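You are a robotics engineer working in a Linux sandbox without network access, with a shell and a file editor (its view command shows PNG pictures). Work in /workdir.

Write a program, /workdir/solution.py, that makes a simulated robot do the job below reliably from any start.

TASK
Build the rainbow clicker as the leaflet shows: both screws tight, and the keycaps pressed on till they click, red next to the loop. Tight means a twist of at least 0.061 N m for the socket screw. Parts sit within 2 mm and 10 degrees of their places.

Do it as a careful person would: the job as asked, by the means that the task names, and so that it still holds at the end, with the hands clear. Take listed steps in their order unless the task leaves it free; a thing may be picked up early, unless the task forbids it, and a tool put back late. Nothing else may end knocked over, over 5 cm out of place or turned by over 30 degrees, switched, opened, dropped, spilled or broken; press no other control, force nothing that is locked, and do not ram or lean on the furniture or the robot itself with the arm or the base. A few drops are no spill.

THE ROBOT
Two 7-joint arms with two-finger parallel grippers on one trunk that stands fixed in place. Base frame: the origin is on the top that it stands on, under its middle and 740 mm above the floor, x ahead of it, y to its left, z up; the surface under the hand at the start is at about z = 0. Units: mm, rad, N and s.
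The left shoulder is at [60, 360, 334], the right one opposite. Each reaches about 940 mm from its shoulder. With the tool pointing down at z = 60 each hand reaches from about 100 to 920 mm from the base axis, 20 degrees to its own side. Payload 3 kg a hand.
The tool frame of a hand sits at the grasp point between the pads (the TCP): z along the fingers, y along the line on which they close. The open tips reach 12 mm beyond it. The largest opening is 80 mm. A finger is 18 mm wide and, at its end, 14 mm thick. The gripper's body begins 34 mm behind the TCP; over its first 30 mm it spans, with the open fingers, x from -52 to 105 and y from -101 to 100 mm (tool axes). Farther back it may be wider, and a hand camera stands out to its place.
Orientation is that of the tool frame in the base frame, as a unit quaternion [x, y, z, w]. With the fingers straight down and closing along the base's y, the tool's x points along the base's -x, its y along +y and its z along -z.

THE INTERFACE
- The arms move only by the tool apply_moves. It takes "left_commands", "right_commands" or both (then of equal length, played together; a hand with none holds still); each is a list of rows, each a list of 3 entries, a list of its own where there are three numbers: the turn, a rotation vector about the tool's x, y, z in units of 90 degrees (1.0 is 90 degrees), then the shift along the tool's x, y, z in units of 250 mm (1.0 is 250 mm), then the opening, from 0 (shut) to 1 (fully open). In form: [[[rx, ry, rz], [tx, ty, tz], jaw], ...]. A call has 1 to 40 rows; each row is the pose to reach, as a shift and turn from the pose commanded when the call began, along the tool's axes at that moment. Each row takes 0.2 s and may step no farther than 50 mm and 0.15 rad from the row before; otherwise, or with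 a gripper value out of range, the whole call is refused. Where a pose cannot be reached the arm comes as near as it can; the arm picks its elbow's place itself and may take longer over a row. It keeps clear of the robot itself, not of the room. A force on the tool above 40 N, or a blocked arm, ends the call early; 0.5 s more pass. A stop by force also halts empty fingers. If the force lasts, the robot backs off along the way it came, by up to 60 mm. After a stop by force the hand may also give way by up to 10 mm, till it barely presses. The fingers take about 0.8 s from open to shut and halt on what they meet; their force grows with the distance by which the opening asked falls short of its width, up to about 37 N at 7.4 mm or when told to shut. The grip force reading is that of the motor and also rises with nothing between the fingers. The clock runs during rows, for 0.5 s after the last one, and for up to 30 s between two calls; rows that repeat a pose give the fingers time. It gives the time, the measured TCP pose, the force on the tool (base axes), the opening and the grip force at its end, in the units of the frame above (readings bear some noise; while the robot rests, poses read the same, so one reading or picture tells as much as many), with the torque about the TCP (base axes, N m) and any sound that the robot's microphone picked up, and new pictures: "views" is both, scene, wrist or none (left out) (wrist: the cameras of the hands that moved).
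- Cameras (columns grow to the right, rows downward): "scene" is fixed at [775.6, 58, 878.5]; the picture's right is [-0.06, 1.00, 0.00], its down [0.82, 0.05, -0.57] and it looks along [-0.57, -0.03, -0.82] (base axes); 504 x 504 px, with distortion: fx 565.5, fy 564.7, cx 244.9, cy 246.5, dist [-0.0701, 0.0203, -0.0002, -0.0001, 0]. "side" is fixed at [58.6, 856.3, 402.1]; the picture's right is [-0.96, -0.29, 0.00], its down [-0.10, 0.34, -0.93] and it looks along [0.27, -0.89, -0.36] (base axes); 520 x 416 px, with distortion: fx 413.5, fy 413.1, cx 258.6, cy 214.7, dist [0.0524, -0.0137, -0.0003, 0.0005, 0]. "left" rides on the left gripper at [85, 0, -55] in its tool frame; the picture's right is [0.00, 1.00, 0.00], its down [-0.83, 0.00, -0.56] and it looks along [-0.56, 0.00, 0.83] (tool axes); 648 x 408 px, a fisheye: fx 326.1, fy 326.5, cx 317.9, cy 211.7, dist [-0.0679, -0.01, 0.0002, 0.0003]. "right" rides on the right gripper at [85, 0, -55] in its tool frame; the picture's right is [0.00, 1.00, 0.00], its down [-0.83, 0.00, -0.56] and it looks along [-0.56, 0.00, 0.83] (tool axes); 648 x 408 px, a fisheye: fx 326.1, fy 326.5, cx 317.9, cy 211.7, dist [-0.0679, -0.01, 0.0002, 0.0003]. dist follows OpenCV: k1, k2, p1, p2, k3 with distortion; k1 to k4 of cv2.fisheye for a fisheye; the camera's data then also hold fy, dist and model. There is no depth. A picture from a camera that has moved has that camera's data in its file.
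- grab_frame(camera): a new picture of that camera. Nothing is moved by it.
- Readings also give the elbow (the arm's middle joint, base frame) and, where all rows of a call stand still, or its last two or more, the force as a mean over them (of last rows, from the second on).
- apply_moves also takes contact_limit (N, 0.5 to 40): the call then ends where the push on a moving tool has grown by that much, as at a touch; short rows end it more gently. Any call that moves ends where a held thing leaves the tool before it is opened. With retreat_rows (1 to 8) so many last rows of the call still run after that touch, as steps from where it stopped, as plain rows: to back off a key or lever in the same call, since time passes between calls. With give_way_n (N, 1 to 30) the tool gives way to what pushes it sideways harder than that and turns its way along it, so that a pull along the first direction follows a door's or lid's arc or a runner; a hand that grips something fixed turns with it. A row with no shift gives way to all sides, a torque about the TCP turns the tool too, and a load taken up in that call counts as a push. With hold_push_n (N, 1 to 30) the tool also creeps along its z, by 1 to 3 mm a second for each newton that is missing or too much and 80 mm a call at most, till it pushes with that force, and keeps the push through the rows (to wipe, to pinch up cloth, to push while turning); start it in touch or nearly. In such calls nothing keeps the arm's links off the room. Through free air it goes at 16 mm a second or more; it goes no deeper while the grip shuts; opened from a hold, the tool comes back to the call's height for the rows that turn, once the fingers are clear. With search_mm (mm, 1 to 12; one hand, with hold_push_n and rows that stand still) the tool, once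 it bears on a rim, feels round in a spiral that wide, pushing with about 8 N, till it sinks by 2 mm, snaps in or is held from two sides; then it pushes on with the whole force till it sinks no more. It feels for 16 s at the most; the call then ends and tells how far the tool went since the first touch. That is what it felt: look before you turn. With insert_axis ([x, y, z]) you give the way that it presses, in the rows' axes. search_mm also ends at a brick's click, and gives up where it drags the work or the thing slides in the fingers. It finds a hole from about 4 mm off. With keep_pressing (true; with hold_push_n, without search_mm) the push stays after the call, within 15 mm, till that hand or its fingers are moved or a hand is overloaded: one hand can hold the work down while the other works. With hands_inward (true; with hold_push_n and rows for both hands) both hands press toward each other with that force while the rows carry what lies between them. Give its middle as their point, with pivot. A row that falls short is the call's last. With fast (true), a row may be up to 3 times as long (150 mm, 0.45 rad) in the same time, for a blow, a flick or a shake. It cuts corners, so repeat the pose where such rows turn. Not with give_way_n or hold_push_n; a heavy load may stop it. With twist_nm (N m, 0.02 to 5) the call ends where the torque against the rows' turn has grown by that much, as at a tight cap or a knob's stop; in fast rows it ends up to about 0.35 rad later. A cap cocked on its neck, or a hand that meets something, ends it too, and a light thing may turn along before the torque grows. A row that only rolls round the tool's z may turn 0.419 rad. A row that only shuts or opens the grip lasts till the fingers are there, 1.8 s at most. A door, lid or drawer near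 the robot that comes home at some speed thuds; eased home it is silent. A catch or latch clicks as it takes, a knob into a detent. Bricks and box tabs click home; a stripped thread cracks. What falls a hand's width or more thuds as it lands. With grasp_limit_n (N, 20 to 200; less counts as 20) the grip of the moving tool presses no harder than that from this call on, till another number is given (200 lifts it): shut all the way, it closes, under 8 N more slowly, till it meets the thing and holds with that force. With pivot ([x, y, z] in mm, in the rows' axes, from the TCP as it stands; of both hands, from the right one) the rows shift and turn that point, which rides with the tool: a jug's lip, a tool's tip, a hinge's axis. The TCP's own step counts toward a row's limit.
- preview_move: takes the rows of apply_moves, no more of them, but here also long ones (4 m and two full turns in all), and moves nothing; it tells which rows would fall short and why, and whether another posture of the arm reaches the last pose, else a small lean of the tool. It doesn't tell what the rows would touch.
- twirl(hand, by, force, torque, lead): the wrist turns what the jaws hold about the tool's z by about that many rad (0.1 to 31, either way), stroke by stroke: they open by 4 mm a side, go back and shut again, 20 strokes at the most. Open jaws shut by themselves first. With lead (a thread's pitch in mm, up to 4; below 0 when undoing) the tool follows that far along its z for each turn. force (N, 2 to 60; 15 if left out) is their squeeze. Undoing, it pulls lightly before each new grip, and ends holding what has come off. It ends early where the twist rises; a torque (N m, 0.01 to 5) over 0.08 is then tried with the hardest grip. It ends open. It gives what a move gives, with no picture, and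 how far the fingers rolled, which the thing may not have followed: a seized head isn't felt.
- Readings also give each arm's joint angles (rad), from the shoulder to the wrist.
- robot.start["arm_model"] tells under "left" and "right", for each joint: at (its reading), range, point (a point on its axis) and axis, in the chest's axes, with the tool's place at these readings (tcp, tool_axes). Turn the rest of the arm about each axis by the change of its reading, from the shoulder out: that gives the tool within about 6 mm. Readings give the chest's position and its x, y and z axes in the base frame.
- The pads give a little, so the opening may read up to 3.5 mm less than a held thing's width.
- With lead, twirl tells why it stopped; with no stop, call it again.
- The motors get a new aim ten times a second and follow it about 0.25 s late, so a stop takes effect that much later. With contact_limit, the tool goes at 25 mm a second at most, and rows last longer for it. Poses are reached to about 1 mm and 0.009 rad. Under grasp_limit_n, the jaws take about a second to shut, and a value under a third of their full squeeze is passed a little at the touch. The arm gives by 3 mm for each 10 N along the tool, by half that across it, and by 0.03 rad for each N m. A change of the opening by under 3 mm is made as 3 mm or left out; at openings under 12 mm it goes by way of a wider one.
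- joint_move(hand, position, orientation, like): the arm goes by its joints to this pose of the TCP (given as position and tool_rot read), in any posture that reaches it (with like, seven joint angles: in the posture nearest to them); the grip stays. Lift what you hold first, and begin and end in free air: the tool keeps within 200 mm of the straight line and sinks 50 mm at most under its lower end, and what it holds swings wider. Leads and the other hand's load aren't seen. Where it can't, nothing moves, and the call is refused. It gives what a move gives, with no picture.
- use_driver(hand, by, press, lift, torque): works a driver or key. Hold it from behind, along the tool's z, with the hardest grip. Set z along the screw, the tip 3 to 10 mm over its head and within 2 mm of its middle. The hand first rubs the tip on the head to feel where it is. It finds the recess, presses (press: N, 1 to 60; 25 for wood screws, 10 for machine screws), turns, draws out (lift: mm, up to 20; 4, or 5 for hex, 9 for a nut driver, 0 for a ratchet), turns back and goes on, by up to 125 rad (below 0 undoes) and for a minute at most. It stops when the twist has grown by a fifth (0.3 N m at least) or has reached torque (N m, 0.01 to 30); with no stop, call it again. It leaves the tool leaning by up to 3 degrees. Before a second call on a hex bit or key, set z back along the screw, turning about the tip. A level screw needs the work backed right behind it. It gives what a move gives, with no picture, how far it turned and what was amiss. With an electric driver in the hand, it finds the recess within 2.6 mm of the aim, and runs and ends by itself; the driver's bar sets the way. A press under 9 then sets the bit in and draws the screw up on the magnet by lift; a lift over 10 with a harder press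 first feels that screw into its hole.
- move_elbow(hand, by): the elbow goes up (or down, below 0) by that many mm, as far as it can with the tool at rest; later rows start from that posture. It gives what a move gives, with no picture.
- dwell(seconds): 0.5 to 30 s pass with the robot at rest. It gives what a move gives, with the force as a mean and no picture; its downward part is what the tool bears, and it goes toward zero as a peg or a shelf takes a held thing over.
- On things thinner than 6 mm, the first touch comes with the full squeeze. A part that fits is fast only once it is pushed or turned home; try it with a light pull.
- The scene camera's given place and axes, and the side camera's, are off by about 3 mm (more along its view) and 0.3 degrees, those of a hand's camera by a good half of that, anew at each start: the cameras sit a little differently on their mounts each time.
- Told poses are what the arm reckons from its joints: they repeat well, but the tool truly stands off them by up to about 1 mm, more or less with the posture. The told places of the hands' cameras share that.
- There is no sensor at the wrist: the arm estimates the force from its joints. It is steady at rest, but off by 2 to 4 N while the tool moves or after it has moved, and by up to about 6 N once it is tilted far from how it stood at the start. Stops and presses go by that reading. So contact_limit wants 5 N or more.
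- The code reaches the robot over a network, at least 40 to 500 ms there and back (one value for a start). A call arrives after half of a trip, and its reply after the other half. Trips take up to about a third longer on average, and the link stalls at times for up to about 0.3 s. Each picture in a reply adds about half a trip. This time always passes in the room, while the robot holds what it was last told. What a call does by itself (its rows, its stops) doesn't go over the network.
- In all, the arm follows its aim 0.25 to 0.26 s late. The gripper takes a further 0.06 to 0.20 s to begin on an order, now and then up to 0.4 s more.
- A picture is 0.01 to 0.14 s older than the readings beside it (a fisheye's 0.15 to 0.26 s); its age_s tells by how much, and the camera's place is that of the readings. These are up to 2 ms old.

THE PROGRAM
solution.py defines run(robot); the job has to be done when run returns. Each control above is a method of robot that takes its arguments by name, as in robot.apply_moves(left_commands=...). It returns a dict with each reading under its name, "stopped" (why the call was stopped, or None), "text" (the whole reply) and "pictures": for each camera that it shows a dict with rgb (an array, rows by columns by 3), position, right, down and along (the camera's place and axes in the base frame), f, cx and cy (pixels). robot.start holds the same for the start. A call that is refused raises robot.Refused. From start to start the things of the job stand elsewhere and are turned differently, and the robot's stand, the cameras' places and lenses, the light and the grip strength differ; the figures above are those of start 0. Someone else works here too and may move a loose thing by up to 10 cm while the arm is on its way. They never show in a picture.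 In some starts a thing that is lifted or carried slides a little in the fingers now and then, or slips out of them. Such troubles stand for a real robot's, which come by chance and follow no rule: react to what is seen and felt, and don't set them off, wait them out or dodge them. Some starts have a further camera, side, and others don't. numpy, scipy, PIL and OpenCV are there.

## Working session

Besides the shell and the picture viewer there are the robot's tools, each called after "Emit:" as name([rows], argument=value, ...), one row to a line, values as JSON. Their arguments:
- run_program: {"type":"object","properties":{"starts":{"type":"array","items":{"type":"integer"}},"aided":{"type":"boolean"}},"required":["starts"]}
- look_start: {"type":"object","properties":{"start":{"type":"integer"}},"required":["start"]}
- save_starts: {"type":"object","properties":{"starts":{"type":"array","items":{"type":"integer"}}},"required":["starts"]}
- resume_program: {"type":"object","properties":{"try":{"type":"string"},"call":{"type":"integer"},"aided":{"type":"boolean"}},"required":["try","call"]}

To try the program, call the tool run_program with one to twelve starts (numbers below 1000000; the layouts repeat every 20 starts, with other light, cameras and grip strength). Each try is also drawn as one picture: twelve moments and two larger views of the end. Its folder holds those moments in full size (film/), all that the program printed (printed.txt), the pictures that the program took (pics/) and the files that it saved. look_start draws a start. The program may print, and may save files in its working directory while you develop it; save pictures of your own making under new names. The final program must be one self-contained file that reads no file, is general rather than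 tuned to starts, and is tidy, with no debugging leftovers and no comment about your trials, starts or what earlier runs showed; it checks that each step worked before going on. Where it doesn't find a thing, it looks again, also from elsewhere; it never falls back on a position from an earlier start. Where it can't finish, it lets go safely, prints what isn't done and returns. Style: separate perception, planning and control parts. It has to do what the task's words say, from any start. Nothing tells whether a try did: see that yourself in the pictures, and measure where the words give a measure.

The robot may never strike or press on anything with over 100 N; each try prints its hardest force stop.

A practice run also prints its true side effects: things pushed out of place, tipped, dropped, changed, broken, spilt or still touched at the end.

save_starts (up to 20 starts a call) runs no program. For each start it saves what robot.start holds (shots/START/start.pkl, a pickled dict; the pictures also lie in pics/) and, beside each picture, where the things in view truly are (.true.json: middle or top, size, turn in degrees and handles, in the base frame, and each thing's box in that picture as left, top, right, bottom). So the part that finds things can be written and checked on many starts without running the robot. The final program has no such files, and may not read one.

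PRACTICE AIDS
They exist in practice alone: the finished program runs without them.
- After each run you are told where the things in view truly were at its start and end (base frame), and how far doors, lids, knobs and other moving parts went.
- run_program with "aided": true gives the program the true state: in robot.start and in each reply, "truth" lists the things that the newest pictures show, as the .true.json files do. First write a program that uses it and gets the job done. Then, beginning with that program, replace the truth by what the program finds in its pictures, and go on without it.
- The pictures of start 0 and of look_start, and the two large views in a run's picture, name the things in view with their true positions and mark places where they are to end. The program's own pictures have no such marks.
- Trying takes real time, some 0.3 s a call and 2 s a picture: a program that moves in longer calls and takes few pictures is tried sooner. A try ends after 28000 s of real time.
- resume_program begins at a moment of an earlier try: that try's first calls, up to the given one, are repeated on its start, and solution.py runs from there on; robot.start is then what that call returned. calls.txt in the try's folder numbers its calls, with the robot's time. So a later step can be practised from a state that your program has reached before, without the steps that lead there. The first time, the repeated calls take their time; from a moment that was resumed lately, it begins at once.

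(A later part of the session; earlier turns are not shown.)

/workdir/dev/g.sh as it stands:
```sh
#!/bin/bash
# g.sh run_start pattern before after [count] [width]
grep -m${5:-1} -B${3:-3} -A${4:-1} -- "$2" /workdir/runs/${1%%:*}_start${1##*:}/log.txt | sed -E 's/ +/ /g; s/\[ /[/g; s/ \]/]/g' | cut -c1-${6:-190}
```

```bash
cd /workdir && cat src/5_handling.py; grep -n "def consensus" -A14 src/2_scene.py; grep -n "def swivel" -B2 -A12 src/4_planning.py
```

```text
# ======================================================================================
# Planning: looks, grasps and where to put things
# ======================================================================================

RELEASE_TILTS = np.array([0, 15, -15, 30, -29, 44]) * DEG
GRASP_TILTS = np.r_[RELEASE_TILTS, np.array([48, 52, 57, 60]) * DEG]
MAT_GYRATION, MOST_DRIFT = 170.0, 42.0


def stroke_angle(sixths):
    """The turn that takes a screw on by so many sixths of a turn, with the play of the key in its socket."""
    return (60 * sixths + 9) * DEG


def spins(kind):
    """The turns about its own axis under which a part stays the same."""
    return [Pose(R=leaning(angle)) for angle in np.linspace(0, 2 * np.pi, kind.faces or 18, endpoint=False)]


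def closing_lines(part, wanted=None):
    """Directions along which the fingers can close on a part, each with a cost and the point to close on."""
    kind, pose, axis = part.kind, part.pose, part.pose.R[:, 2]
    if kind.faces or (wanted is None and abs(axis[2]) > 0.9):
        across = [(pose @ spin).R[:, 1] for spin in spins(kind)]
    else:
        across = np.outer((1, -1), unit(cross(axis, UP if wanted is None else cross(axis, wanted))))
    return [(0, line, pose(kind.waist)) for line in across] + [(30, sign * axis, part.place) for sign in (1, -1)]


def squeezed(kind, held):
    """A part's pose in the hand once the fingers have centred it and turned it square to them."""
    sideways = np.array([0.0, 1.0, 0.0])
    _, line, point = max(closing_lines(Part(kind, held), sideways), key=lambda entry: entry[1] @ sideways)
    return Pose(point * [1, 0, 1], turn(swing(line, sideways))) @ held.shifted(-point)


def landing(kind, tilt):
    """The cost of letting go of a part at a tilt, with the work that then remains, and the tilt it will rest at."""
    rest = kind.rests[np.searchsorted(kind.brinks, tilt / DEG)]
    fall, regrasps = abs(tilt / DEG - rest), sum(ramp(tilt / DEG, brink - 11, brink + 3) for brink in kind.brinks)
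    return (1 if kind.faces else 0.4) * (fall + 2 * max(fall - 25, 0) + 120 * regrasps), rest


def release_costs(kind, axis):
    """For each tilt of the hand, the cost of letting go of a part whose axis lies so in it."""
    return np.array([landing(kind, np.arccos(np.clip(axis @ (np.sin(tilt), 0, -np.cos(tilt)), -1, 1)))[0]
                     for tilt in RELEASE_TILTS])


def stances(part, skews=(0,)):
    """Tool poses that have a part between the pads, each with the cost of taking it so and laying it down."""
    for cost, line, point in closing_lines(part):
        slope, yaw = np.arcsin(np.clip(line[2], -1, 1)), np.arctan2(-line[0], line[1])
        rolls = np.unique(np.round(np.clip(slope, -0.4, 0.4) * np.array([0, 0.5, 1]), 1))
        for skew, roll, tilt in lattice(skews, rolls, GRASP_TILTS):
            askew = np.hypot(skew, slope - roll)
            if askew < 0.85:
                axes = turn(UP * (yaw + skew)) @ turn([roll, 0, 0]) @ tool_axes(0, tilt)
                on_pad = np.array([-11.5 * tilt, 0, FINGERTIP]) - 10 * np.array([-np.sin(tilt), 0, np.cos(tilt)])
                tool = Pose(point - axes @ on_pad, axes)
                gripped = squeezed(part.kind, tool.inverse @ part.pose).R[:, 2]
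                yield (cost + 60 * askew + 100 * max(0, askew - 0.5) + 6 * abs(tilt) + 150 * max(0, tilt - 45 * DEG)
                       + release_costs(part.kind, gripped).min()), tool


def overhang(part, tool):
    """How far a part's middle, or its waist if that is nearer, lies off the firm middle of the pads."""
    offsets = tool.inverse(part.pose([part.kind.middle, part.kind.waist])) - UP * (FINGERTIP - 9)
    return max(0.0, np.abs(offsets[:, [0, 2]]).max(1).min() - 5.5)


class Handling:
    """Works out the options for seeing, taking and putting down parts."""

    def __init__(self, planner):
        self.planner, self.world = planner, planner.world
        self.failures, self.handicaps = [], dict.fromkeys(HANDS, 0)

    def doubt(self, tool):
        """The extra cost of a tool pose that has been tried before and did not finish its step."""
        return 30 * sum(norm(tool.p - tried.p) < 10 and (tool.R * tried.R).sum() > 2.85 for tried in self.failures)

    def looks(self, point, earlier=(), but=(), tilts=(15, 30, 45, 0, 60, -15)):
        """Options for seeing a point from close by, and from another side than the earlier views."""
        obstacles = self.world.obstacles(but)
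        floors = [box.moved(Pose(UP * LITTER)) for box in self.world.floors]
        room, body = Boxes(floors + self.world.obstacles()), hand_body(80)
        obstacles = [box for box in obstacles if box.distance(point) > 3]
        found = []
        for yaw, tilt, far, aside in lattice(np.arange(0, 360, 30), tilts, [1, 1.4, 2], [0, -45, 45]):
            axes = tool_axes(yaw * DEG, tilt * DEG)
            sight = axes @ np.array([-65, aside, 110]) * far
            pose = Pose(point - sight - axes @ CAMERA_PLACE, axes)
            apart = min([norm(swing(unit(sight), unit(point - view.camera.p))) for view in earlier], default=1)
            slant = norm(swing(unit(sight), -UP))
            cost = 40 * (far - 1) + 90 * ramp(apart, 0.85, 0.2) + 50 * ramp(slant, 0.6, 1.2) + 5 * slant
            if pose.p[0] > -40 and base_gap(pose, 80) > 4 and room.gap(body, pose, 12) >= 12:
                found.append((cost + 60 * ramp(pose.p[0], 60, -30) + self.doubt(pose), pose))
        eyes = np.reshape([pose(CAMERA_PLACE) for _, pose in found], (-1, 3))
        return [Option(cost + 100 * blind, hand, [pose], 80.0) for hand in HANDS
                for (cost, pose), blind in zip(found, self.world.hidden(point, eyes, obstacles))]

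    def overviews(self, hand, yaw, tilt):
        """Options for seeing the case and the top plate together."""
        loads = [(part.kind, part.held) for part in self.world.parts if part.held]
        room, body = self.planner.room(hand, litter=LITTER * len(loads)), hand_body(80, *sum(loads, ()))
        for aside, far, along in lattice([0, -0.3, 0.3], [180, 220, 270], [0, -60, 60]):
            axes = tool_axes(yaw + aside, tilt)
            pose = Pose(self.world.kit([along, 45, 16]) - axes @ (CAMERA_PLACE + far * unit([-1.0, 0, 2])), axes)
            if room.gap(body, pose) > 15:
                yield Option(30 * abs(aside) + 0.2 * far + 0.1 * abs(along), hand, [pose], 80.0)

    def touches(self, point, hands, opening):
        """Options for setting the fingertips down on a point of the clicker."""
        for hand, quarter in itertools.product(hands, range(4)):
            tool = Pose(point + UP * FINGERTIP, tool_axes(self.world.case.yaw + quarter * np.pi / 2))
            yield Option(10 * (quarter % 2), hand, [tool.shifted(UP * 25), tool], opening)

    @staticmethod
    def hover(part, grasp, opening):
        """The pose from which a hand comes down to a grasp, aslant where an arm's base is in the way; or None."""
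        back, top = unit(UP - grasp.R[:, 1] * grasp.R[2, 1]), part.pose(part.kind.corners)[:, 2].max()
        for slant in (0, 15, 30):
            above = grasp.shifted(back * (top + 26 - grasp.p[2]) - slant * grasp.R[:, 2])
            if all(base_gap(pose, opening) > 2 for pose in [grasp, *between(grasp, above, reach=6)]):
                return above
        return None

    def approach(self, part, tool, room, rise=0.0):
        """A way down to a grasp, which may be raised by up to `rise`: cost, poses and opening, or None."""
        across = tool.inverse(part.pose(part.kind.bulk))[:, 1]
        span, shut = 2 * np.abs(across).max(), np.ptp(across)
        back = unit(UP - tool.R[:, 1] * tool.R[2, 1])
        least = 0.7 if rise else -0.5
        for play, cost in ((12, 0), (6, 12)):
            if span + play > 80:
                continue
            bodies = [hand_body(round(opening)) for opening in np.linspace(span + play, shut, 3)]
            risen = 0.0
            while risen <= rise:
                grasp = tool.shifted(back * risen)
                gap = min(room.gap(body, grasp, 4) for body in bodies)
                if gap >= least:
                    above = self.hover(part, grasp, span + play)
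                    if above and all(room.gap(bodies[0], pose, 1) > 0.5 for pose in between(grasp, above, reach=6)):
                        return cost + 1.5 * risen + 2 * (4 - gap) + self.doubt(grasp), [above, grasp], span + play
                    break
                risen += np.clip(least + 0.05 - gap, 0.3, 3)
        return None

    def final_grasps(self, part, fees):
        """Options for taking a part in a hold in which it is built in. `fees` has the cost of each hand and hold."""
        room = Boxes(self.world.floors + self.world.obstacles([part]))
        for hold in part.kind.holds:
            tools = [part.pose @ spin @ hold.inverse for spin in spins(part.kind)]
            if not part.kind.faces:
                tools = [min(tools, key=lambda tool: tool.R[2, 2])]
            for cost, *way in filter(None, (self.approach(part, tool, room) for tool in tools)):
                yield from (Option(cost + fees[hand, hold] - min(fees.values()), hand, *way)
                            for hand in HANDS if (hand, hold) in fees)

    def interim_grasps(self, part):
        """Options for taking a part in order to lay it down where it is easier to get, the likeliest first.

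        Where there is little room, the part lies toward the pads' edges, or one finger rakes it in.
        """
        spikes, size = part.kind.boxes(part.pose)[:part.kind.spikes], part.kind.width
        room = Boxes(self.world.floors + self.world.obstacles([part]) + spikes)
        floor, rim = self.world.floor(part.place), max(8.5, 5.5 + size / 4)
        shifts = lattice(rim * np.array([0, -0.4, 0.4, -0.7, 0.7, -1, 1]), [0, -14, 14, -24, 24], [0])
        extras = 300 / size * (shifts[:, 0] / rim) ** 2 + 2 * np.abs(shifts[:, 1])
        skews = np.r_[np.arange(-45, 46, 15) * DEG, wrap(self.world.kit.yaw - part.pose.yaw, np.pi / 2)]
        trials = [(cost + extra, tool.shifted(tool.levelled().R @ shift))
                  for cost, tool in stances(part, skews) for shift, extra in zip(shifts, extras)]
        for cost, tool in sorted(trials, key=lambda trial: trial[0] + self.doubt(trial[1])):
            raked = tool(tool.inverse(part.place) * [1, 0, 1])
            likely = overhang(part, tool) < 0.45 * size and self.world.floor(raked) == floor and base_gap(tool) > 0
            way = likely and self.approach(part, tool, room, rise=14 if spikes else 11)
            if not way or overhang(part, way[1][1]) > 0.45 * size:
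                continue
            extra, poses, opening = way
            taken = Part(part.kind, None, held=squeezed(part.kind, poses[1].inverse @ part.pose))
            for hand in HANDS:
                if next(self.planner.postures(hand, poses), None) is not None:
                    fee = min(self.least_cost(self.homings(hand, taken, 0)), 250) if part.kind is DRIVER else 0
                    yield Option(100 + cost + extra + 12 * overhang(part, poses[1]) + fee, hand, poses, opening)

    def shoves(self, place):
        """Options for pushing the mat by its near edge, so that a place on it comes away from an arm's base.

        A push beside the middle also turns the mat. Neither it nor the holder may drift far.
        """
        kit, room = self.world.kit, Boxes(self.world.floors + self.world.obstacles())
        levers = np.array([kit.inverse(place)[0], 0, HOLDER_PLACE[0]])
        for along, quarter in itertools.product(range(-180, 181, 20), range(4)):
            gain, *drifts = (MAT_GYRATION ** 2 + along * levers) / (MAT_GYRATION ** 2 + along ** 2)
            way = min(24, (MOST_DRIFT - self.world.drift) / max(drifts))
            start = kit([along, MAT[0][1] - (20, 14)[quarter % 2], FINGERTIP + 2 - MAT_THICKNESS])
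            tool = Pose(start, tool_axes(kit.yaw + quarter * np.pi / 2))
            poses = [tool.shifted(UP * 35), tool, tool.shifted((7 + way) * kit.R[:, 1])]
            if gain * way > 6 and all(room.gap(hand_body(1), pose, 2) > 1.5 for pose in between(*poses[:2], reach=10)):
                yield from (Option(self.doubt(tool) - 40 * gain, hand, poses, 1.0) for hand in HANDS)

    def least_cost(self, options):
        """The cost, with that of the arm's posture, of the best option that can be reached."""
        least = np.inf
        for option in sorted(options, key=lambda option: option.cost):
            if option.cost < least - 5:
                strains = map(self.planner.chains[option.hand].strain, self.planner.postures(option.hand, option.poses))
                least = min(least, option.cost + min(strains, default=np.inf))
        return least

    def fees(self, kind, tasks):
        """What a part's task costs, for each hand and hold that can do it. A slanted hold is less firm."""
        fees = {(hand, hold): self.least_cost(tasks(hand, Part(kind, None, held=hold))) + self.handicaps[hand]
                + 250 * abs(hold.tilt - kind.holds[0].tilt) for hand in HANDS for hold in kind.holds}
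        return {way: fee for way, fee in fees.items() if fee < np.inf}

    def clearings(self, part, count=10):
        """Level free places to lay a part down, each with a cost."""
        places = lattice(np.arange(150, 480, 15), np.arange(-360, 361, 15), [0])
        places[:, 2] = self.world.floor(places)
        radius = norm(part.kind.corners - part.kind.middle, axis=1).max()
        room = Boxes(self.world.obstacles([part])).distances(places + 8 * UP).min(1) - radius
        level = np.ptp(self.world.floor(places[:, None] + ring(min(radius, 40) + 16, 0)), axis=1) < 0.1
        costs = norm((places - [350, 0, 0]) * [0.07, 0.02, 0], axis=1) + 0.4 * np.maximum(0, 45 - room)
        costs += 25 * self.world.beyond_mat(places, 90)
        costs[~level | (room < 10)] = np.inf
        for _ in range(count):
            best = costs.argmin()
            if costs[best] < np.inf:
                yield costs[best], places[best]
                costs[norm(places - places[best], axis=1) < 60] = np.inf

    def releases(self, hand, part, opening, fees):
        """Options for laying a held part down so that a hand can then take it in its final hold."""
        kind, room = part.kind, self.planner.room(hand)
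        body, empty = hand_body(opening + 10, kind, part.held), hand_body(opening + 10)
        costs = release_costs(kind, part.held.R[:, 2]) + 6 * np.abs(RELEASE_TILTS)
        for (cost, place), yaw in itertools.product(self.clearings(part), np.arange(0, 360, 30) * DEG):
            onward = {}
            for index in np.argsort(costs)[:3]:
                axes = tool_axes(yaw, RELEASE_TILTS[index]) @ part.held.R
                pose = kind.standing(kind.posed(place, axes), place[2] + 0.7)
                tool = pose @ part.held.inverse
                drop = max(0.0, 1.0 - room.gap(empty, tool, 1))
                poses = [tool.shifted(UP * (drop + 30)), tool.shifted(UP * drop)]
                if drop < 10 and min(room.gap(body, step, 1) for step in between(*poses, reach=10)) > 0.3:
                    rest = landing(kind, pose.tilt)[1]
                    if rest not in onward:
                        onward[rest] = self.regrasp_cost(kind, pose, rest, place[2], fees)
                    yield Option(cost + costs[index] + 2 * drop + onward[rest] + self.doubt(poses[1]), hand, poses)

    def regrasp_cost(self, kind, pose, rest, floor, fees):
        """What the next grasp will cost once a part let go in this pose has come to rest at a tilt."""
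        heading = np.arctan2(pose.R[1, 2], pose.R[0, 2])
        axes = leaning(heading, rest * DEG)
        if rest % 180 == 0:
            axes = turn(swing(pose.R[:, 2], axes[:, 2])) @ pose.R
        part = Part(kind, kind.standing(kind.posed(pose(kind.middle), axes), floor))
        if rest == kind.rests[0]:
            return min(self.least_cost(self.final_grasps(part, fees)), 200)
        room, tools = Boxes(self.world.floors + self.world.obstacles()), list(stances(part))
        least = min(cost for cost, _ in tools)
        ways = [(cost - least, self.approach(part, tool, room, rise=9)) for cost, tool in tools if cost < least + 35]
        options = [Option(2 * extra, hand, *way[1:]) for extra, way in ways if way for hand in HANDS]
        return min(self.least_cost(options), 200)

    def placings(self, seat, hover, hand, part, fuss=0):
        """Options for bringing a held part to a seat from that high above it; turned round, it costs `fuss` more."""
        loose = [other for kind in [part.kind, *STOCK] for other in self.world.loose(kind)]
        room, body = self.planner.room(hand, [part, *loose]), hand_body(round(part.kind.width + 8))
        for spin in spins(part.kind):
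            tool = self.world.case @ seat @ spin @ part.held.inverse
            poses = [tool.shifted(UP * hover), tool]
            gap = min(room.gap(body, pose, 3) for pose in between(*poses, reach=8))
            crosswise = abs(tool.R[:, 1] @ self.world.case.R[:, 0]) * (part.kind.faces == 4)
            if gap > -0.6:
                yield Option(25 * crosswise - 3 * gap + fuss * (spin.yaw != 0) + self.doubt(tool), hand, poses)

    def homings(self, hand, part, fuss=100):
        """Options for putting the held plate or screwdriver back."""
        home, hover = self.world.kit @ Pose(PLATE_REST), 30
        if part.kind is DRIVER:
            home, hover = self.world.holder, HOLDER_HEIGHT + 26
        return self.placings(self.world.case.inverse @ home, hover, hand, part, fuss)

    def strokes(self, socket, hand, driver):
        """Options for turning a screw: down into its socket, then round clockwise as far as the wrist allows."""
        room, body = self.planner.room(hand, self.world.loose(DRIVER)), hand_body(round(DRIVER.width))
        tip = self.world.case(socket)
        for yaw, steps in lattice(np.arange(0, 360, 15) * DEG, [4, 3, 2, 1]):
            angles = np.linspace(0, stroke_angle(steps), int(steps) + 1)
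            poses = [Pose(tip, leaning(yaw - angle)) @ driver.held.inverse for angle in angles]
            if all(base_gap(pose) > 2 and room.gap(body, pose) > 15 for pose in self.planner.onward(poses)):
                yield Option(130 / steps + self.doubt(poses[0]), hand, [poses[0].shifted(UP * 26)] + poses)


33:def consensus(views, paint, points):
34-    """How surely the views that see each point show the paint there, and how many see it."""
35-    count = sum(view.sees(points) for view in views)
36-    return sum(view.read(view.paint(paint), points) for view in views) / np.maximum(count, 1), count
37-
38-
39-def spot_plate(views, height):
40-    """The rough pose of the top plate, or None."""
41-    xs, ys = np.arange(0, 650, 2.0), np.arange(-550, 550, 2.0)
42-    sure, _ = consensus(views, "teal", lattice(xs, ys, [height]))
43-    mask = np.uint8(sure.reshape(len(xs), len(ys)).T > 0.45)
44-    mask = cv2.morphologyEx(mask, cv2.MORPH_CLOSE, np.ones((3, 3)))
45-    found = []
46-    for contour in cv2.findContours(mask, cv2.RETR_EXTERNAL, cv2.CHAIN_APPROX_SIMPLE)[0]:
47-        centre, (length, width), angle = cv2.minAreaRect(np.float32(contour * 2 + [xs[0], ys[0]]))
231-                + np.interp(self.spare(joints), (0.03, 0.12, 0.3), (45, 6, 0)))
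232-
233:    def swivel(self, joints):
234-        """How far the elbow stands out of the upright plane through the shoulder and the wrist."""
235-        _, points, _ = self.forward(joints)
236-        return abs((points[3] - points[0]) @ unit(cross(UP, points[4] - points[0])))
237-
238-    def solve(self, target, joints, steps=8, easing=0):
239-        """Joints near the given ones that reach the target, or None.
240-
241-        In the first `easing` steps the elbow also moves to keep joints off their limits.
242-        """
243-        for step in range(steps):
244-            tool, points, axes = self.forward(joints)
245-            error = np.r_[(target.p - tool.p) / 300, cv2.Rodrigues(target.R @ tool.R.T)[0][:, 0]]
```

```bash
cd /workdir && cat dev/ed.py && cat dev/hooks.py && cat dev/rs.py && sed -n 195,300p src/4_planning.py
```

```text
import glob
def rep(old,new,count=1):
    hits=[f for f in glob.glob('/workdir/src/*.py') if old in open(f).read()]
    assert len(hits)==1,(len(hits),old[:80])
    s=open(hits[0]).read();assert count==0 or s.count(old)==count,(s.count(old),old[:80]);open(hits[0],'w').write(s.replace(old,new))
def span(start,end,new):
    """replace from start up to (not including) end"""
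    hits=[f for f in glob.glob('/workdir/src/*.py') if start in open(f).read()]
    assert len(hits)==1,(len(hits),start)
    s=open(hits[0]).read();assert s.count(start)==1,start;a=s.index(start);b=s.index(end,a+len(start)) if end else len(s);open(hits[0],'w').write(s[:a]+new+s[b:])
# ---- practice hooks
import pickle, time, sys, traceback
np.set_printoptions(precision=2, suppress=True, linewidth=200)
_log = open('log.txt', 'w'); _S = dict(t=0., n=0, truth=None, t0=time.time(), job=None)
def log(*a): print(f"{_S['t']:6.1f}", *[round(float(x), 2) if isinstance(x, (float, np.floating)) else x for x in a], file=_log, flush=True)
def P(p): return f"{p.p.round(2)} y{p.yaw/DEG:.1f} t{p.tilt/DEG:.1f}" if p else None
def hook(cls, name):
    def deco(f):
        g = getattr(cls, name) if cls else globals()[name]
        w = lambda *a, **k: f(g, *a, **k)
        setattr(cls, name, w) if cls else globals().__setitem__(name, w)
    return deco
@hook(Arm, 'play')
def _(f, s, *a, **k):
    r = f(s, *a, **k); _S['t'] = s.reply['time_s']
    if (r and 'torque' not in r) or s.reply.get('heard'): log('   STOP' if r else '   HEARD', s.hand, r and r.split('hand): ')[-1].split('; the comm')[0], s.reply.get('heard'), s.reading('contact_force'), s.width)
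    return r
@hook(Arm, 'look')
def _(f, s):
    if _S['t'] - _S.get('begun', 1e9) > 900: raise TimeoutError
    v = f(s); v.n = _S['n']; _S['n'] += 1; v.truth = _S['truth'] = s.reply.get('truth'); w = _S['job'].world
    pickle.dump(dict(pic=v.picture, hand=s.hand, p=s.pose.p, R=s.pose.R, width=s.width, mount=s.mount, gains=s.gains, truth=v.truth, t=_S['t'],
                     kit=w and (w.kit.p, w.kit.R), case=w and (w.case.p, w.case.R), q=s.joints, held=s.load and (s.load.kind.name, s.load.held.p, s.load.held.R)), open(f'v{v.n:03d}.pkl', 'wb'))
    return v
@hook(Arm, 'can_pass')
def _(f, s, poses):
    g = s.robot.preview_move; box = []
    class Spy:
        Refused = s.robot.Refused
        def preview_move(_, **k):
            try: box.append(g(**k))
            except Exception as e: box.append(dict(text=repr(e))); raise
            return box[-1]
    real = s.robot; s.robot = Spy()
    try: r = f(s, poses)
    finally: s.robot = real
    if not r: log('   preview no', s.hand, P(poses[-1]), len(poses[::-(len(poses) // 20 + 1)]), box[-1]['text'].split('(', 1)[-1][:90].replace('\n', ' ').replace('the arm would meet the ', ''))
    return r
@hook(Pilot, 'assume')
def _(f, s, arm, q):
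    q0 = arm.joints; r = f(s, arm, q); _S['t'] = arm.reply['time_s']
    if not r or np.abs(arm.joints - q).max() > 0.2: log('   POSTURE', arm.hand, r, q0, q, arm.joints)
    return r
@hook(Pilot, 'change_posture')
def _(f, s, o, q):
    t = _S['t']; r = f(s, o, q)
    if _S['t'] > t + 1: log('   change', r, f"{_S['t'] - t:.0f}s")
    return r
@hook(Pilot, 'take')
def _(f, s, options, what, *x):
    t = time.process_time(); o, a = f(s, options, what, *x); t = time.process_time() - t
    if not what.startswith(('see the kit', 'park', 'see the table')) or t > 3: log('  take', what, o.hand, f'c{o.cost:.0f}', P(o.poses[-1]), a.joints.round(1), f'cpu{t:.1f}')
    return o, a
@hook(Scout, '__init__')
def _(f, s, robot): f(s, robot); _S['job'] = s
_old = Setback.__init__
def _new(s, *a): _old(s, *a); log('SETBACK', *a, f"v{_S['n']-1}")
Setback.__init__ = _new
def T(kind, place):
    nm = {'switch': 'key switch', 'screw': 'socket screw', 'screwdriver': 'hex screwdriver', 'top plate': 'top plate'}.get(kind.name, 'keycap')
    ts = [t for t in _S['truth'] or [] if t['name'] == nm]
    if not ts: return ''
    t = min(ts, key=lambda t: norm(place - t['centre'])); return f"TRUE {(t['centre'] - place).round(1)} y{t['yaw']} t{t['tilt']}"
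def C(kind, pose): return pose(UP * (kind.corners[:, 2].max() + kind.corners[:, 2].min()) / 2)
@hook(None, 'fit_part')
def _(f, views, kind, place, world):
    r = f(views, kind, place, world); log('  fit', kind.name, [v.n for v in views], P(r[0]), f's{r[1]:.2f}', r[2], T(kind, C(kind, r[0]))); return r
@hook(Scout, 'learn_table')
def _(f, s):
    f(s); log('kit', P(s.world.kit), ' '.join(f'{p.kind.name[:3]}{p.place[:2].round()}{p.backing:.2f}' for p in s.world.parts))
_last = {}
@hook(None, 'align')
def _(f, views, shape, pose, *a, **k):
    r = f(views, shape, pose, *a, **k); fr = sys._getframe(2).f_code.co_name
    fr = sys._getframe(3).f_code.co_name if fr == 'refit' else fr
    if fr not in ('fit_part', 'examine', '<listcomp>', 'fit_plate', 'fit_driver', 'fit_case', 'best_near', 'screw_lean'):
        kind = next((k for k in [SWITCH, SCREW, TOP_PLATE, DRIVER] + CAPS if k.shape is shape), None)
        log('   ', fr, f'v{views[-1].n}', 'd', ((r.p - pose.p) @ views[-1].tool.levelled().R), (pose.twist_to(r)[3:] / DEG).round(1), f'ag{agreement(views, shape, r)[0]:.2f} es{edge_share(views, shape, r):.2f}', T(kind, C(kind, r)) if kind else '')
        pickle.dump((views[-1].n, fr, shape.solids, shape.marks, shape.pitch, r.p, r.R), open('fits.pkl', 'ab'))
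    return r
@hook(None, 'fit_driver')
def _(f, v, e):
    r = f(v, e); log('    fit_driver', f'v{v.n}', r and ((r.p - e.p) @ v.tool.levelled().R, (e.twist_to(r)[3:] / DEG).round(1), T(DRIVER, C(DRIVER, r)))); return r
@hook(Arm, 'press')
def _(f, s, depth):
    z = s.pose.p[2]; r = f(s, depth); log('    press', depth, 'went', z - s.pose.p[2], 'to', s.pose.p[2] - _S['job'].world.kit.p[2], s.reading('contact_force'), s.width); return r
@hook(Arm, 'grip')
def _(f, s, o):
    f(s, o)
    if o == 0: log('    grip', s.width, s.reading('contact_force'), s.reading('finger_force'))
KINDS = {k.name: k for k in [SWITCH, SCREW, TOP_PLATE, DRIVER] + CAPS}
def enc(x):
    if isinstance(x, Kind): return ('K', x.name)
    if isinstance(x, (Pose, Box, Part, World)): return ('O', type(x).__name__, {k: enc(v) for k, v in vars(x).items()})
    return [enc(v) for v in x] if isinstance(x, list) else x
def dec(x):
    if isinstance(x, tuple) and x[0] == 'K': return KINDS[x[1]]
    if isinstance(x, tuple) and x[0] == 'O': o = object.__new__(globals()[x[1]]); vars(o).update({k: dec(v) for k, v in x[2].items()}); return o
    return [dec(v) for v in x] if isinstance(x, list) else x
@hook(Job, 'attempt')
def _(f, s, step, **k):
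    n = _S['step'] = _S.get('step', -1) + (getattr(step, '__name__', '') != 'make_way'); arg = getattr(step, 'args', [''])[-1]
    _S['t'] = max(a.reply['time_s'] for a in s.arms.values())
    log('STEP', n, getattr(step, 'func', step).__name__, getattr(arg, 'name', arg), f"real {time.time() - _S['t0']:.0f}")
    if s.world: pickle.dump(dict(step=n, t=_S['t'], world=enc(s.world), loop=s.loop_side, active=s.pilot.active, arms={h: (a.mount, a.gains, a.opening, bool(a.load)) for h, a in s.arms.items()}), open(f's{n}.pkl', 'wb'))
    _S['begun'] = _S['t']
    try: return f(s, step, **k)
    except Exception as e:
        log('GIVEUP', repr(e)); _S['begun'] = 1e9; _S['bad'] = _S.get('bad', 0) + 1; print('GIVEUP', n)
        if not isinstance(e, (Setback, TimeoutError)): log(traceback.format_exc())
        if _S['bad'] > 2: raise SystemExit
        for _ in range(3):
            with suppress(Setback):
                s.recover(None)
                if s.loaded: s.put_down(s.loaded)
                break
RESUME = None
@hook(Job, 'steps')
def _(f, s):
    steps = list(f(s))
    if RESUME:
        d = pickle.loads(RESUME[0]); s.world = dec(d['world']); s.loop_side = d['loop']; s.surveys = 1; _S['step'] = d['step'] - 1
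        pl = Planner(s.chains, s.world); s.handling, s.pilot = Handling(pl), Pilot(s.arms, pl, d['active'])
        for h, (m, g, o, l) in d['arms'].items():
            a = s.arms[h]; a.mount, a.gains, a.opening = m, g, o; a.load = next(p for p in s.world.parts if p.held) if l else None
        steps = (steps[:1] + steps[2:])[d["step"]:RESUME[1]]
    return steps
@hook(None, 'run')
def _(f, robot):
    try: f(robot)
    except BaseException as e: log(traceback.format_exc()); print('CRASH', repr(e)[:150])
@hook(Scout, 'feel_case')
def _(f, s, hand):
    r = f(s, hand); log('  felt', hand, r, 'case z', s.world.case.p[2]); return r
@hook(None, 'loop_side')
def _(f, views, case):
    log('  loop', [round(edge_share(views, LOOP, case @ Pose([111 * side, 0, 0])), 2) for side in (-1, 1)]); return f(views, case)
@hook(Arm, 'spin')
def _(f, s, tip, angles, **k):
    c = _S['job'].world.case; a = c.inverse(s.pose(tip)); F = s.reading('contact_force'); y = s.pose; t = s.reading('torque')[2]
    r = f(s, tip, angles, **k)
    if 'twist_nm' in k: log('    spin', a.round(1), F[2], '->', c.inverse(s.pose(tip)).round(1), s.reading('contact_force').round(), 'tw', t, s.reading('torque')[2], 'by', s.turned_from(y), 'STOP' * r)
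    return r
@hook(Job, 'measure_tip')
def _(f, s, arm, *a):
    h = arm.load.held; f(s, arm, *a); log('    tip', h.p, '->', arm.load.held.p)
@hook(Arm, 'raise_elbow')
def _(f, s):
    q = s.joints; f(s); log('   elbow', q, s.joints)
@hook(Arm, 'press_till_click')
def _(f, s):
    f(s); log('    click', s.clicked, 'at', s.pose.p[2] - _S['job'].world.kit.p[2])
@hook(Arm, 'feel_round')
def _(f, s):
    p = s.pose.p; f(s); log('    feel_round', s.pose.p - p, s.reading('contact_force'))
@hook(None, 'screw_lean')
def _(f, vs, c, seat):
    r = f(vs, c, seat); log('    screw_lean', [v.n for v in vs], r, T(SCREW, c(seat.p + UP * 8.4))); return r
@hook(None, 'fit_case')
def _(f, views, shape, e, *a):
    r = f(views, shape, e, *a); log('    fit_case', f'v{views[-1].n}', r and (e.twist_to(r)[[0, 1, 5]] / [1, 1, DEG]), r and f'ag{agreement(views, shape, r)[0]:.2f} es{edge_share(views, shape, r):.2f}')
    if r: pickle.dump((views[-1].n, 'measure_case', shape.solids, shape.marks, shape.pitch, r.p, r.R), open('fits.pkl', 'ab'))
    return r
# usage: rs.py try step [end]  -> builds solution.py for resuming, prints the call number
import sys,pickle,os
d='/workdir/runs/'+sys.argv[1];raw=open(f'{d}/s{sys.argv[2]}.pkl','rb').read();t=pickle.loads(raw)['t']
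open('/tmp/resume.py','w').write(f'RESUME=({raw!r},{sys.argv[3] if len(sys.argv)>3 else None})\n')
os.system('/workdir/build.sh dev/hooks.py /tmp/resume.py '+' '.join(sys.argv[4:]))
L=[l.split() for l in open(d+'/calls.txt') if l[0].isdigit()]
print(t,[l for l in L if abs(float(l[1])-t)<.3])
    def __init__(self, model, chest):
        self.zero = np.array(model["at"])
        self.low, self.high = np.array(model["range"]).T
        self.points, self.axes = chest(model["point"]), unit(model["axis"] @ chest.R.T)
        self.tool = chest @ Pose(model["tcp"], turn(turn_vector(np.transpose(model["tool_axes"]))))

    def forward(self, joints):
        """The tool's pose, and a point and the direction of each joint's axis."""
        R, p, points, axes = np.eye(3), np.zeros(3), [], []
        for point, axis, angle in zip(self.points, self.axes, joints - self.zero):
            points.append(R @ point + p)
            axes.append(R @ axis)
            R = R @ turn(axis * angle)
            p = points[-1] - R @ point
        return Pose(p, R) @ self.tool, np.array(points), np.array(axes)

    def spare(self, joints):
        """How far the joint that is nearest to a limit stands from it."""
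        return np.minimum(joints - self.low, self.high - joints).min()

    def height(self, joints):
        """How high the hand is, or the room that the wrist needs below it."""
        tool, points, _ = self.forward(joints)
        return min(tool.p[2], points[4, 2] - 160)

    def fold_gap(self, joints):
        """How far the wrist and the hand are from where the robot stops them short of their own shoulder."""
        tool, points, axes = self.forward(joints)
        wrist = [tool(-240 * UP), points[4] + 57 * axes[5], points[4] - 57 * axes[5]]
        offsets = np.vstack([*wrist, tool(HAND_POINTS)]) - points[1]
        return norm(offsets - np.outer(np.clip(offsets @ axes[1], -83, 83), axes[1]), axis=1).min() - 120

    def strain(self, joints):
        """How awkward a posture is: a twisted or straight wrist, a stretched or folded arm, a joint near its limit."""
        return (25 * ramp(abs(joints[4]), 0.6, 1.6) + 12 * ramp(abs(joints[5]), 0.4, 0.1) + 4 * abs(joints[2])
                + 30 * ramp(joints[3], 2.1, 0.8) + 40 * ramp(self.fold_gap(joints), 30, 0)
                + np.interp(self.spare(joints), (0.03, 0.12, 0.3), (45, 6, 0)))

    def swivel(self, joints):
        """How far the elbow stands out of the upright plane through the shoulder and the wrist."""
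        _, points, _ = self.forward(joints)
        return abs((points[3] - points[0]) @ unit(cross(UP, points[4] - points[0])))

    def solve(self, target, joints, steps=8, easing=0):
        """Joints near the given ones that reach the target, or None.

        In the first `easing` steps the elbow also moves to keep joints off their limits.
        """
        for step in range(steps):
            tool, points, axes = self.forward(joints)
            error = np.r_[(target.p - tool.p) / 300, cv2.Rodrigues(target.R @ tool.R.T)[0][:, 0]]
            if step >= easing and norm(error) < 2e-3:
                return joints
            jacobian = np.vstack([cross(axes, tool.p - points).T / 300, axes.T])
            inverse = jacobian.T @ np.linalg.inv(jacobian @ jacobian.T + 1e-3 * np.eye(6))
            change = inverse @ error
            if step < easing:
                wish = ramp(joints - self.low, 0.5, 0) - ramp(self.high - joints, 0.5, 0)
                wish[2] -= 0.3 * joints[2]
                change += 0.4 * (wish - inverse @ (jacobian @ wish))
            joints = np.clip(joints + change / max(1, norm(change) / 0.6), self.low - 0.04, self.high + 0.04)
        return None

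    def follow(self, poses, joints):
        """The joints along a run of close poses, or None if one of them comes to a limit."""
        track, least = [], min(0.03, self.spare(joints) - 0.02)
        for pose in poses:
            reached = self.solve(pose, joints)
            if reached is None or self.spare(reached) < least or np.abs(reached - joints).max() > 0.6:
                return None
            track.append(joints := reached)
        return track

    def postures(self, target):
        """Ways to reach a pose: with the wrist behind the hand and, near the shoulder, beyond it."""
        out = target([0, 0, -207]) - self.points[0]
        if norm(out) > 805:
            return
        aim = np.arctan2(out[1], out[0]) * np.sign(self.axes[0, 2])
        wrists = [(0.0, 0.6)] + ([(2.5, -0.3), (-2.5, -0.3), (1.4, 0.3), (-1.4, 0.3)] if norm(out[:2]) < 320 else [])
        for roll, bend in wrists:
            seed = np.array([aim, 0.2, 0.0, 2.5, roll, bend, -0.8])
            tool, _, axes = self.forward(seed)
            spin = turn_vector(target.R @ tool.R.T @ turn(swing(target.R[:, 2], tool.R[:, 2])))
            seed[6] += spin @ target.R[:, 2] * (axes[6] @ tool.R[:, 2])
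            joints = self.solve(target, seed, steps=24, easing=16)
            if joints is not None and self.spare(joints) > 0.04:
                yield joints

    def balls(self, joints):
        """Centres and radii of balls that cover the arm from the hand to the shoulder."""
        tool, points, _ = self.forward(joints)
        centres = np.vstack([tool([[0, 0, -135], [0, 0, -205]]), np.linspace(points[4], points[3], 6),
                             np.linspace(points[2], points[1], 4)])
        return centres, np.r_[55, 60, 65, [75] * 9]


@lru_cache(maxsize=None)
def hand_body(opening, kind=None, held=None):
    """The boxes of a hand, and of the part that it holds, in the tool's frame."""
    camera = Pose(CAMERA_PLACE, turn([0, -34 * DEG, 0]))
    return Boxes(finger_boxes(BASE, opening) + (kind.boxes(held) if kind else []) + [
        palm_box(BASE), Box(BASE, (-32, -101, -110), (32, 101, -60), 1),
        Box(BASE, (-52, -25, -79), (-27, 25, -45), 0.5), Box(BASE, (20, -12, -100), (88, 12, -68), 1),
        Box(camera, (-8, -14, -25), (19.5, 14, -3), 1)])
```

```bash
cd /workdir && dev/g.sh 055:193 "STEP 11" 2 60 1 220 | cut -c1-230; head -5 runs/055_start193/calls.txt; ls runs/055_start193 | grep -v '^v' | head -40
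```

```text
1333.7 spin [-93.4 -0.4 8.2] 5.9 -> [-93.3 -0.7 8.2] [1. -0. -0.] tw 0.12 0.09 by 0.29 STOP
1335.3 spin [-93.3 -0.7 8.2] -0.5 -> [-93.2 -0.2 8.2] [-0. -0. 1.] tw 0.09 0.08 by 0.22 STOP
1340.0 STEP 11 tighten 94.0 real 1424
1359.2 take reach the holder right c-9 [416.12 -424.45 86.01] y89.3 t179.2 [0.4 -0.2 -0.6 2.8 -0.2 0.5 1.6] cpu0.1
1360.2 fit_driver v108 (array([0., 0., 0.]), array([0., 0., 0.]), 'TRUE [-0. -0.7 0.5] y-91.0 t0')
1360.2 stow v108 d [-0.47 0.17 -0.] [0. -0. -0.8] ag0.38 es0.89 
1364.3 press 5.69 went 5.7 to 118.37 [1. 0.5 0.8] 23.4
1367.7 press 24.99 went 24.6 to 93.77 [0. -0.2 -1.] 23.4
1371.3 press 12 went 10.6 to 83.17 [0.1 -1.8 5.5] 23.4
1377.2 take see the screwdriver right c3 [415.95 -444.08 131.62] y90.0 t180.0 [0.4 -0.1 -0.7 2.8 -0.2 0.4 1.5] cpu0.1
1381.3 take see the screwdriver right c3 [433.27 -414.08 131.62] y-150.0 t180.0 [0.7 -0.1 -0.9 2.8 -0.2 0.4 -0.5] cpu0.1
1382.3 fit_standing_driver v110 d [-0.68 -0.23 0.] [-0. -0. 0.9] ag0.70 es0.67 TRUE [-0.4 -0.5 -0.3] y-91.0 t0
1382.3 fit_standing_driver v110 d [5.93 -2.9 -0.41] [-3.4 -0.4 1.3] ag0.53 es0.33 TRUE [-5.4 -0.5 -1.1] y-91.0 t0
1382.3 fit_standing_driver v110 d [4.7 5.48 -0.21] [-0.3 -4. -7.5] ag0.52 es0.32 TRUE [-3.7 -4.4 -1.3] y-91.0 t0
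1382.3 fit_standing_driver v110 d [1.11 3.41 -0.23] [0.1 -1.8 0.4] ag0.43 es0.28 TRUE [3.2 -5.9 -1.] y-91.0 t0
1382.3 fit_standing_driver v110 d [-5.04 3.76 -0.71] [3.3 -0.4 -2.8] ag0.51 es0.35 TRUE [4.8 -0.1 -0.8] y-91.0 t0
1382.3 fit_standing_driver v110 d [-9.49 -3.72 -1.08] [4.1 4.2 7.4] ag0.57 es0.41 TRUE [0.9 3. -0.6] y-91.0 t0
1382.3 fit_standing_driver v110 d [0.67 -4.72 -0.04] [-1.4 1.9 -3.7] ag0.52 es0.30 TRUE [-2.9 4.9 -1.3] y-91.0 t0
1394.2 take take the screwdriver left c94 [416.42 -423.53 86.62] y90.2 t160.0 [0.9 1.3 0.5 0.7 -0.3 0.9 -0.4] cpu0.1
1395.2 fit_standing_driver v111 d [-0.27 0.04 0.] [-0. 0. -1.4] ag0.71 es0.61 TRUE [-0.4 -0.2 -0.3] y-91.0 t0
1395.2 fit_standing_driver v111 d [-4.98 5.33 -0.8] [-2.5 -2.7 -2.3] ag0.51 es0.33 TRUE [-5.9 2.6 -0.6] y-91.0 t0
1395.2 fit_standing_driver v111 d [-10.62 -1.29 1.38] [2.9 -8.8 -20.5] ag0.47 es0.20 TRUE [-5.1 -5.2 -2.9] y-91.0 t0
1395.2 fit_standing_driver v111 d [-10.43 1.89 0.81] [-2.9 -7.7 23.2] ag0.45 es0.24 TRUE [4.2 -4.5 -2.4] y-91.0 t0
1395.2 fit_standing_driver v111 d [-6.76 -5.14 -0.58] [2.4 -3.7 2.6] ag0.46 es0.27 TRUE [5.2 3. -0.7] y-91.0 t0
1395.2 fit_standing_driver v111 d [-1.6 2.05 -1.19] [-1.9 1. 9.5] ag0.53 es0.22 TRUE [4.3 9.4 0.2] y-91.0 t0
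1395.2 fit_standing_driver v111 d [8.5 4.5 -1.17] [-2.7 4.8 -4.3] ag0.63 es0.37 TRUE [-2.2 3.2 -0.5] y-91.0 t0
1405.2 grip 23.4 [2.3 1. -0.1] 34.6
1411.7 take bring the screwdriver to its place left c43 [282.9 -280.66 112.09] y-99.0 t159.6 [0.7 0.6 0.5 2. -0.4 0.3 -0.1] cpu0.9
1412.7 fit_driver v112 (array([0.28, 0.35, 0.]), array([-0.2, 0.2, 0.]), 'TRUE [-0.6 -1. -0.1] y-90.0 t0')
1412.7 fit_case v112 [-0.51 0.51 -0.4] ag0.41 es0.88
1417.3 press 6.5 went 6.9 to 111.57 [1.4 2.2 0.9] 23.4
1420.2 press 6.5 went 2.6 to 108.97 [1.8 0.9 2.3] 23.4
1423.5 fit_case v113 [0.62 0.06 0.07] ag0.50 es0.89
1423.5 tip [30.33 -0.35 80.13] -> [29.86 -0.25 80.1]
1432.4 spin [94.2 -0.6 15.7] 10.8 -> [94.5 0.2 13.6] [3. 2. 8.] tw 0.03 0.12 by 3.22 
1445.7 spin [94.3 -0.3 15.4] 9.7 -> [94. -0.2 13.4] [3. 1. 6.] tw -0.06 0.11 by 3.16 
1460.4 spin [94.2 -0.2 13.1] 6.4 -> [94.9 -0.1 12.9] [0. -2. 5.] tw -0.02 0.06 by 3.29 
1463.4 SETBACK the left arm fell short v113
1464.4 grip 23.4 [4.4 0.3 2.] 35.2
1465.6 elbow [0.44 1.49 1.52 1.38 -1.47 1.76 -3.64] [0.44 1.49 1.52 1.38 -1.47 1.76 -3.64]
1485.0 change True 19s
1487.9 take reach the holder left c-9 [416.12 -424.37 87.11] y89.3 t159.7 [1.1 1.2 0.1 0.7 0.1 0.9 -0.5] cpu0.9
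1488.9 fit_driver v114 (array([0., 0., 0.]), array([0., 0., 0.]), 'TRUE [-0.9 -1.9 0.3] y-91.0 t3')
1488.9 stow v114 d [-0.08 -0.15 -0.] [-0. -0. -2.1] ag0.33 es0.83 
1496.9 press 4.49 went 3.8 to 120.17 [2.9 -0.1 0.9] 23.4
1499.7 STOP left the force on the tool changed by as much as was asked None [1. 0.9 2.7] 23.4
1499.7 press 25.69 went 1.1 to 119.07 [1. 0.9 2.7] 23.4
1507.7 press 6.19 went 6.4 to 119.27 [1.1 0.9 1.9] 23.4
1510.4 STOP left the force on the tool changed by as much as was asked None [3.1 0.9 1.8] 23.4
1510.4 press 24.79 went 1.1 to 118.17 [3.1 0.9 1.8] 23.4
1519.4 press 5.69 went 5.7 to 119.47 [3. 2.2 -0.6] 23.4
1522.1 STOP left the force on the tool changed by as much as was asked None [2.8 3.2 0.] 23.4
1522.1 press 24.99 went 0.4 to 119.07 [2.8 3.2 0.] 23.4
1530.3 press 5.09 went 4.7 to 119.87 [-0.1 2.6 1.1] 23.4
1533.1 STOP left the force on the tool changed by as much as was asked None [3. 0.5 2.9] 23.4
1533.1 press 25.39 went 1.3 to 118.57 [3. 0.5 2.9] 23.4
1539.2 press 5.59 went 5.4 to 119.67 [1.8 2.7 1.9] 23.4
1542.7 press 25.19 went 25.2 to 94.47 [3. 1.9 1.5] 23.4
1546.2 press 12 went 9.8 to 84.67 [2.6 3.2 1.8] 23.4
1561.5 take see the screw right c0 [327.7 -281.03 64.95] y180.0 t150.0 [-0.2 0.1 0.4 2.7 0.1 0.8 0.2] cpu0.1
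1567.8 take see the screw right c41 [341.59 -242.18 121.39] y-30.0 t165.0 [-0.1 -0.2 0.5 2.9 0.5 0.7 -2.7] cpu1.6
1568.8 fit_case v116 None None
1568.8 SETBACK the case is not where it was v116
1 5.1 s apply_moves
2 6.8 s apply_moves
3 8.8 s apply_moves
4 10.5 s apply_moves
5 12.3 s apply_moves
calls.txt
film
film.png
fits.pkl
log.txt
pics
printed.txt
s0.pkl
s1.pkl
s10.pkl
s11.pkl
s12.pkl
s13.pkl
s14.pkl
s15.pkl
s16.pkl
s17.pkl
s18.pkl
s19.pkl
s2.pkl
s20.pkl
s3.pkl
s4.pkl
s5.pkl
s6.pkl
s7.pkl
s8.pkl
s9.pkl
solution.py
```

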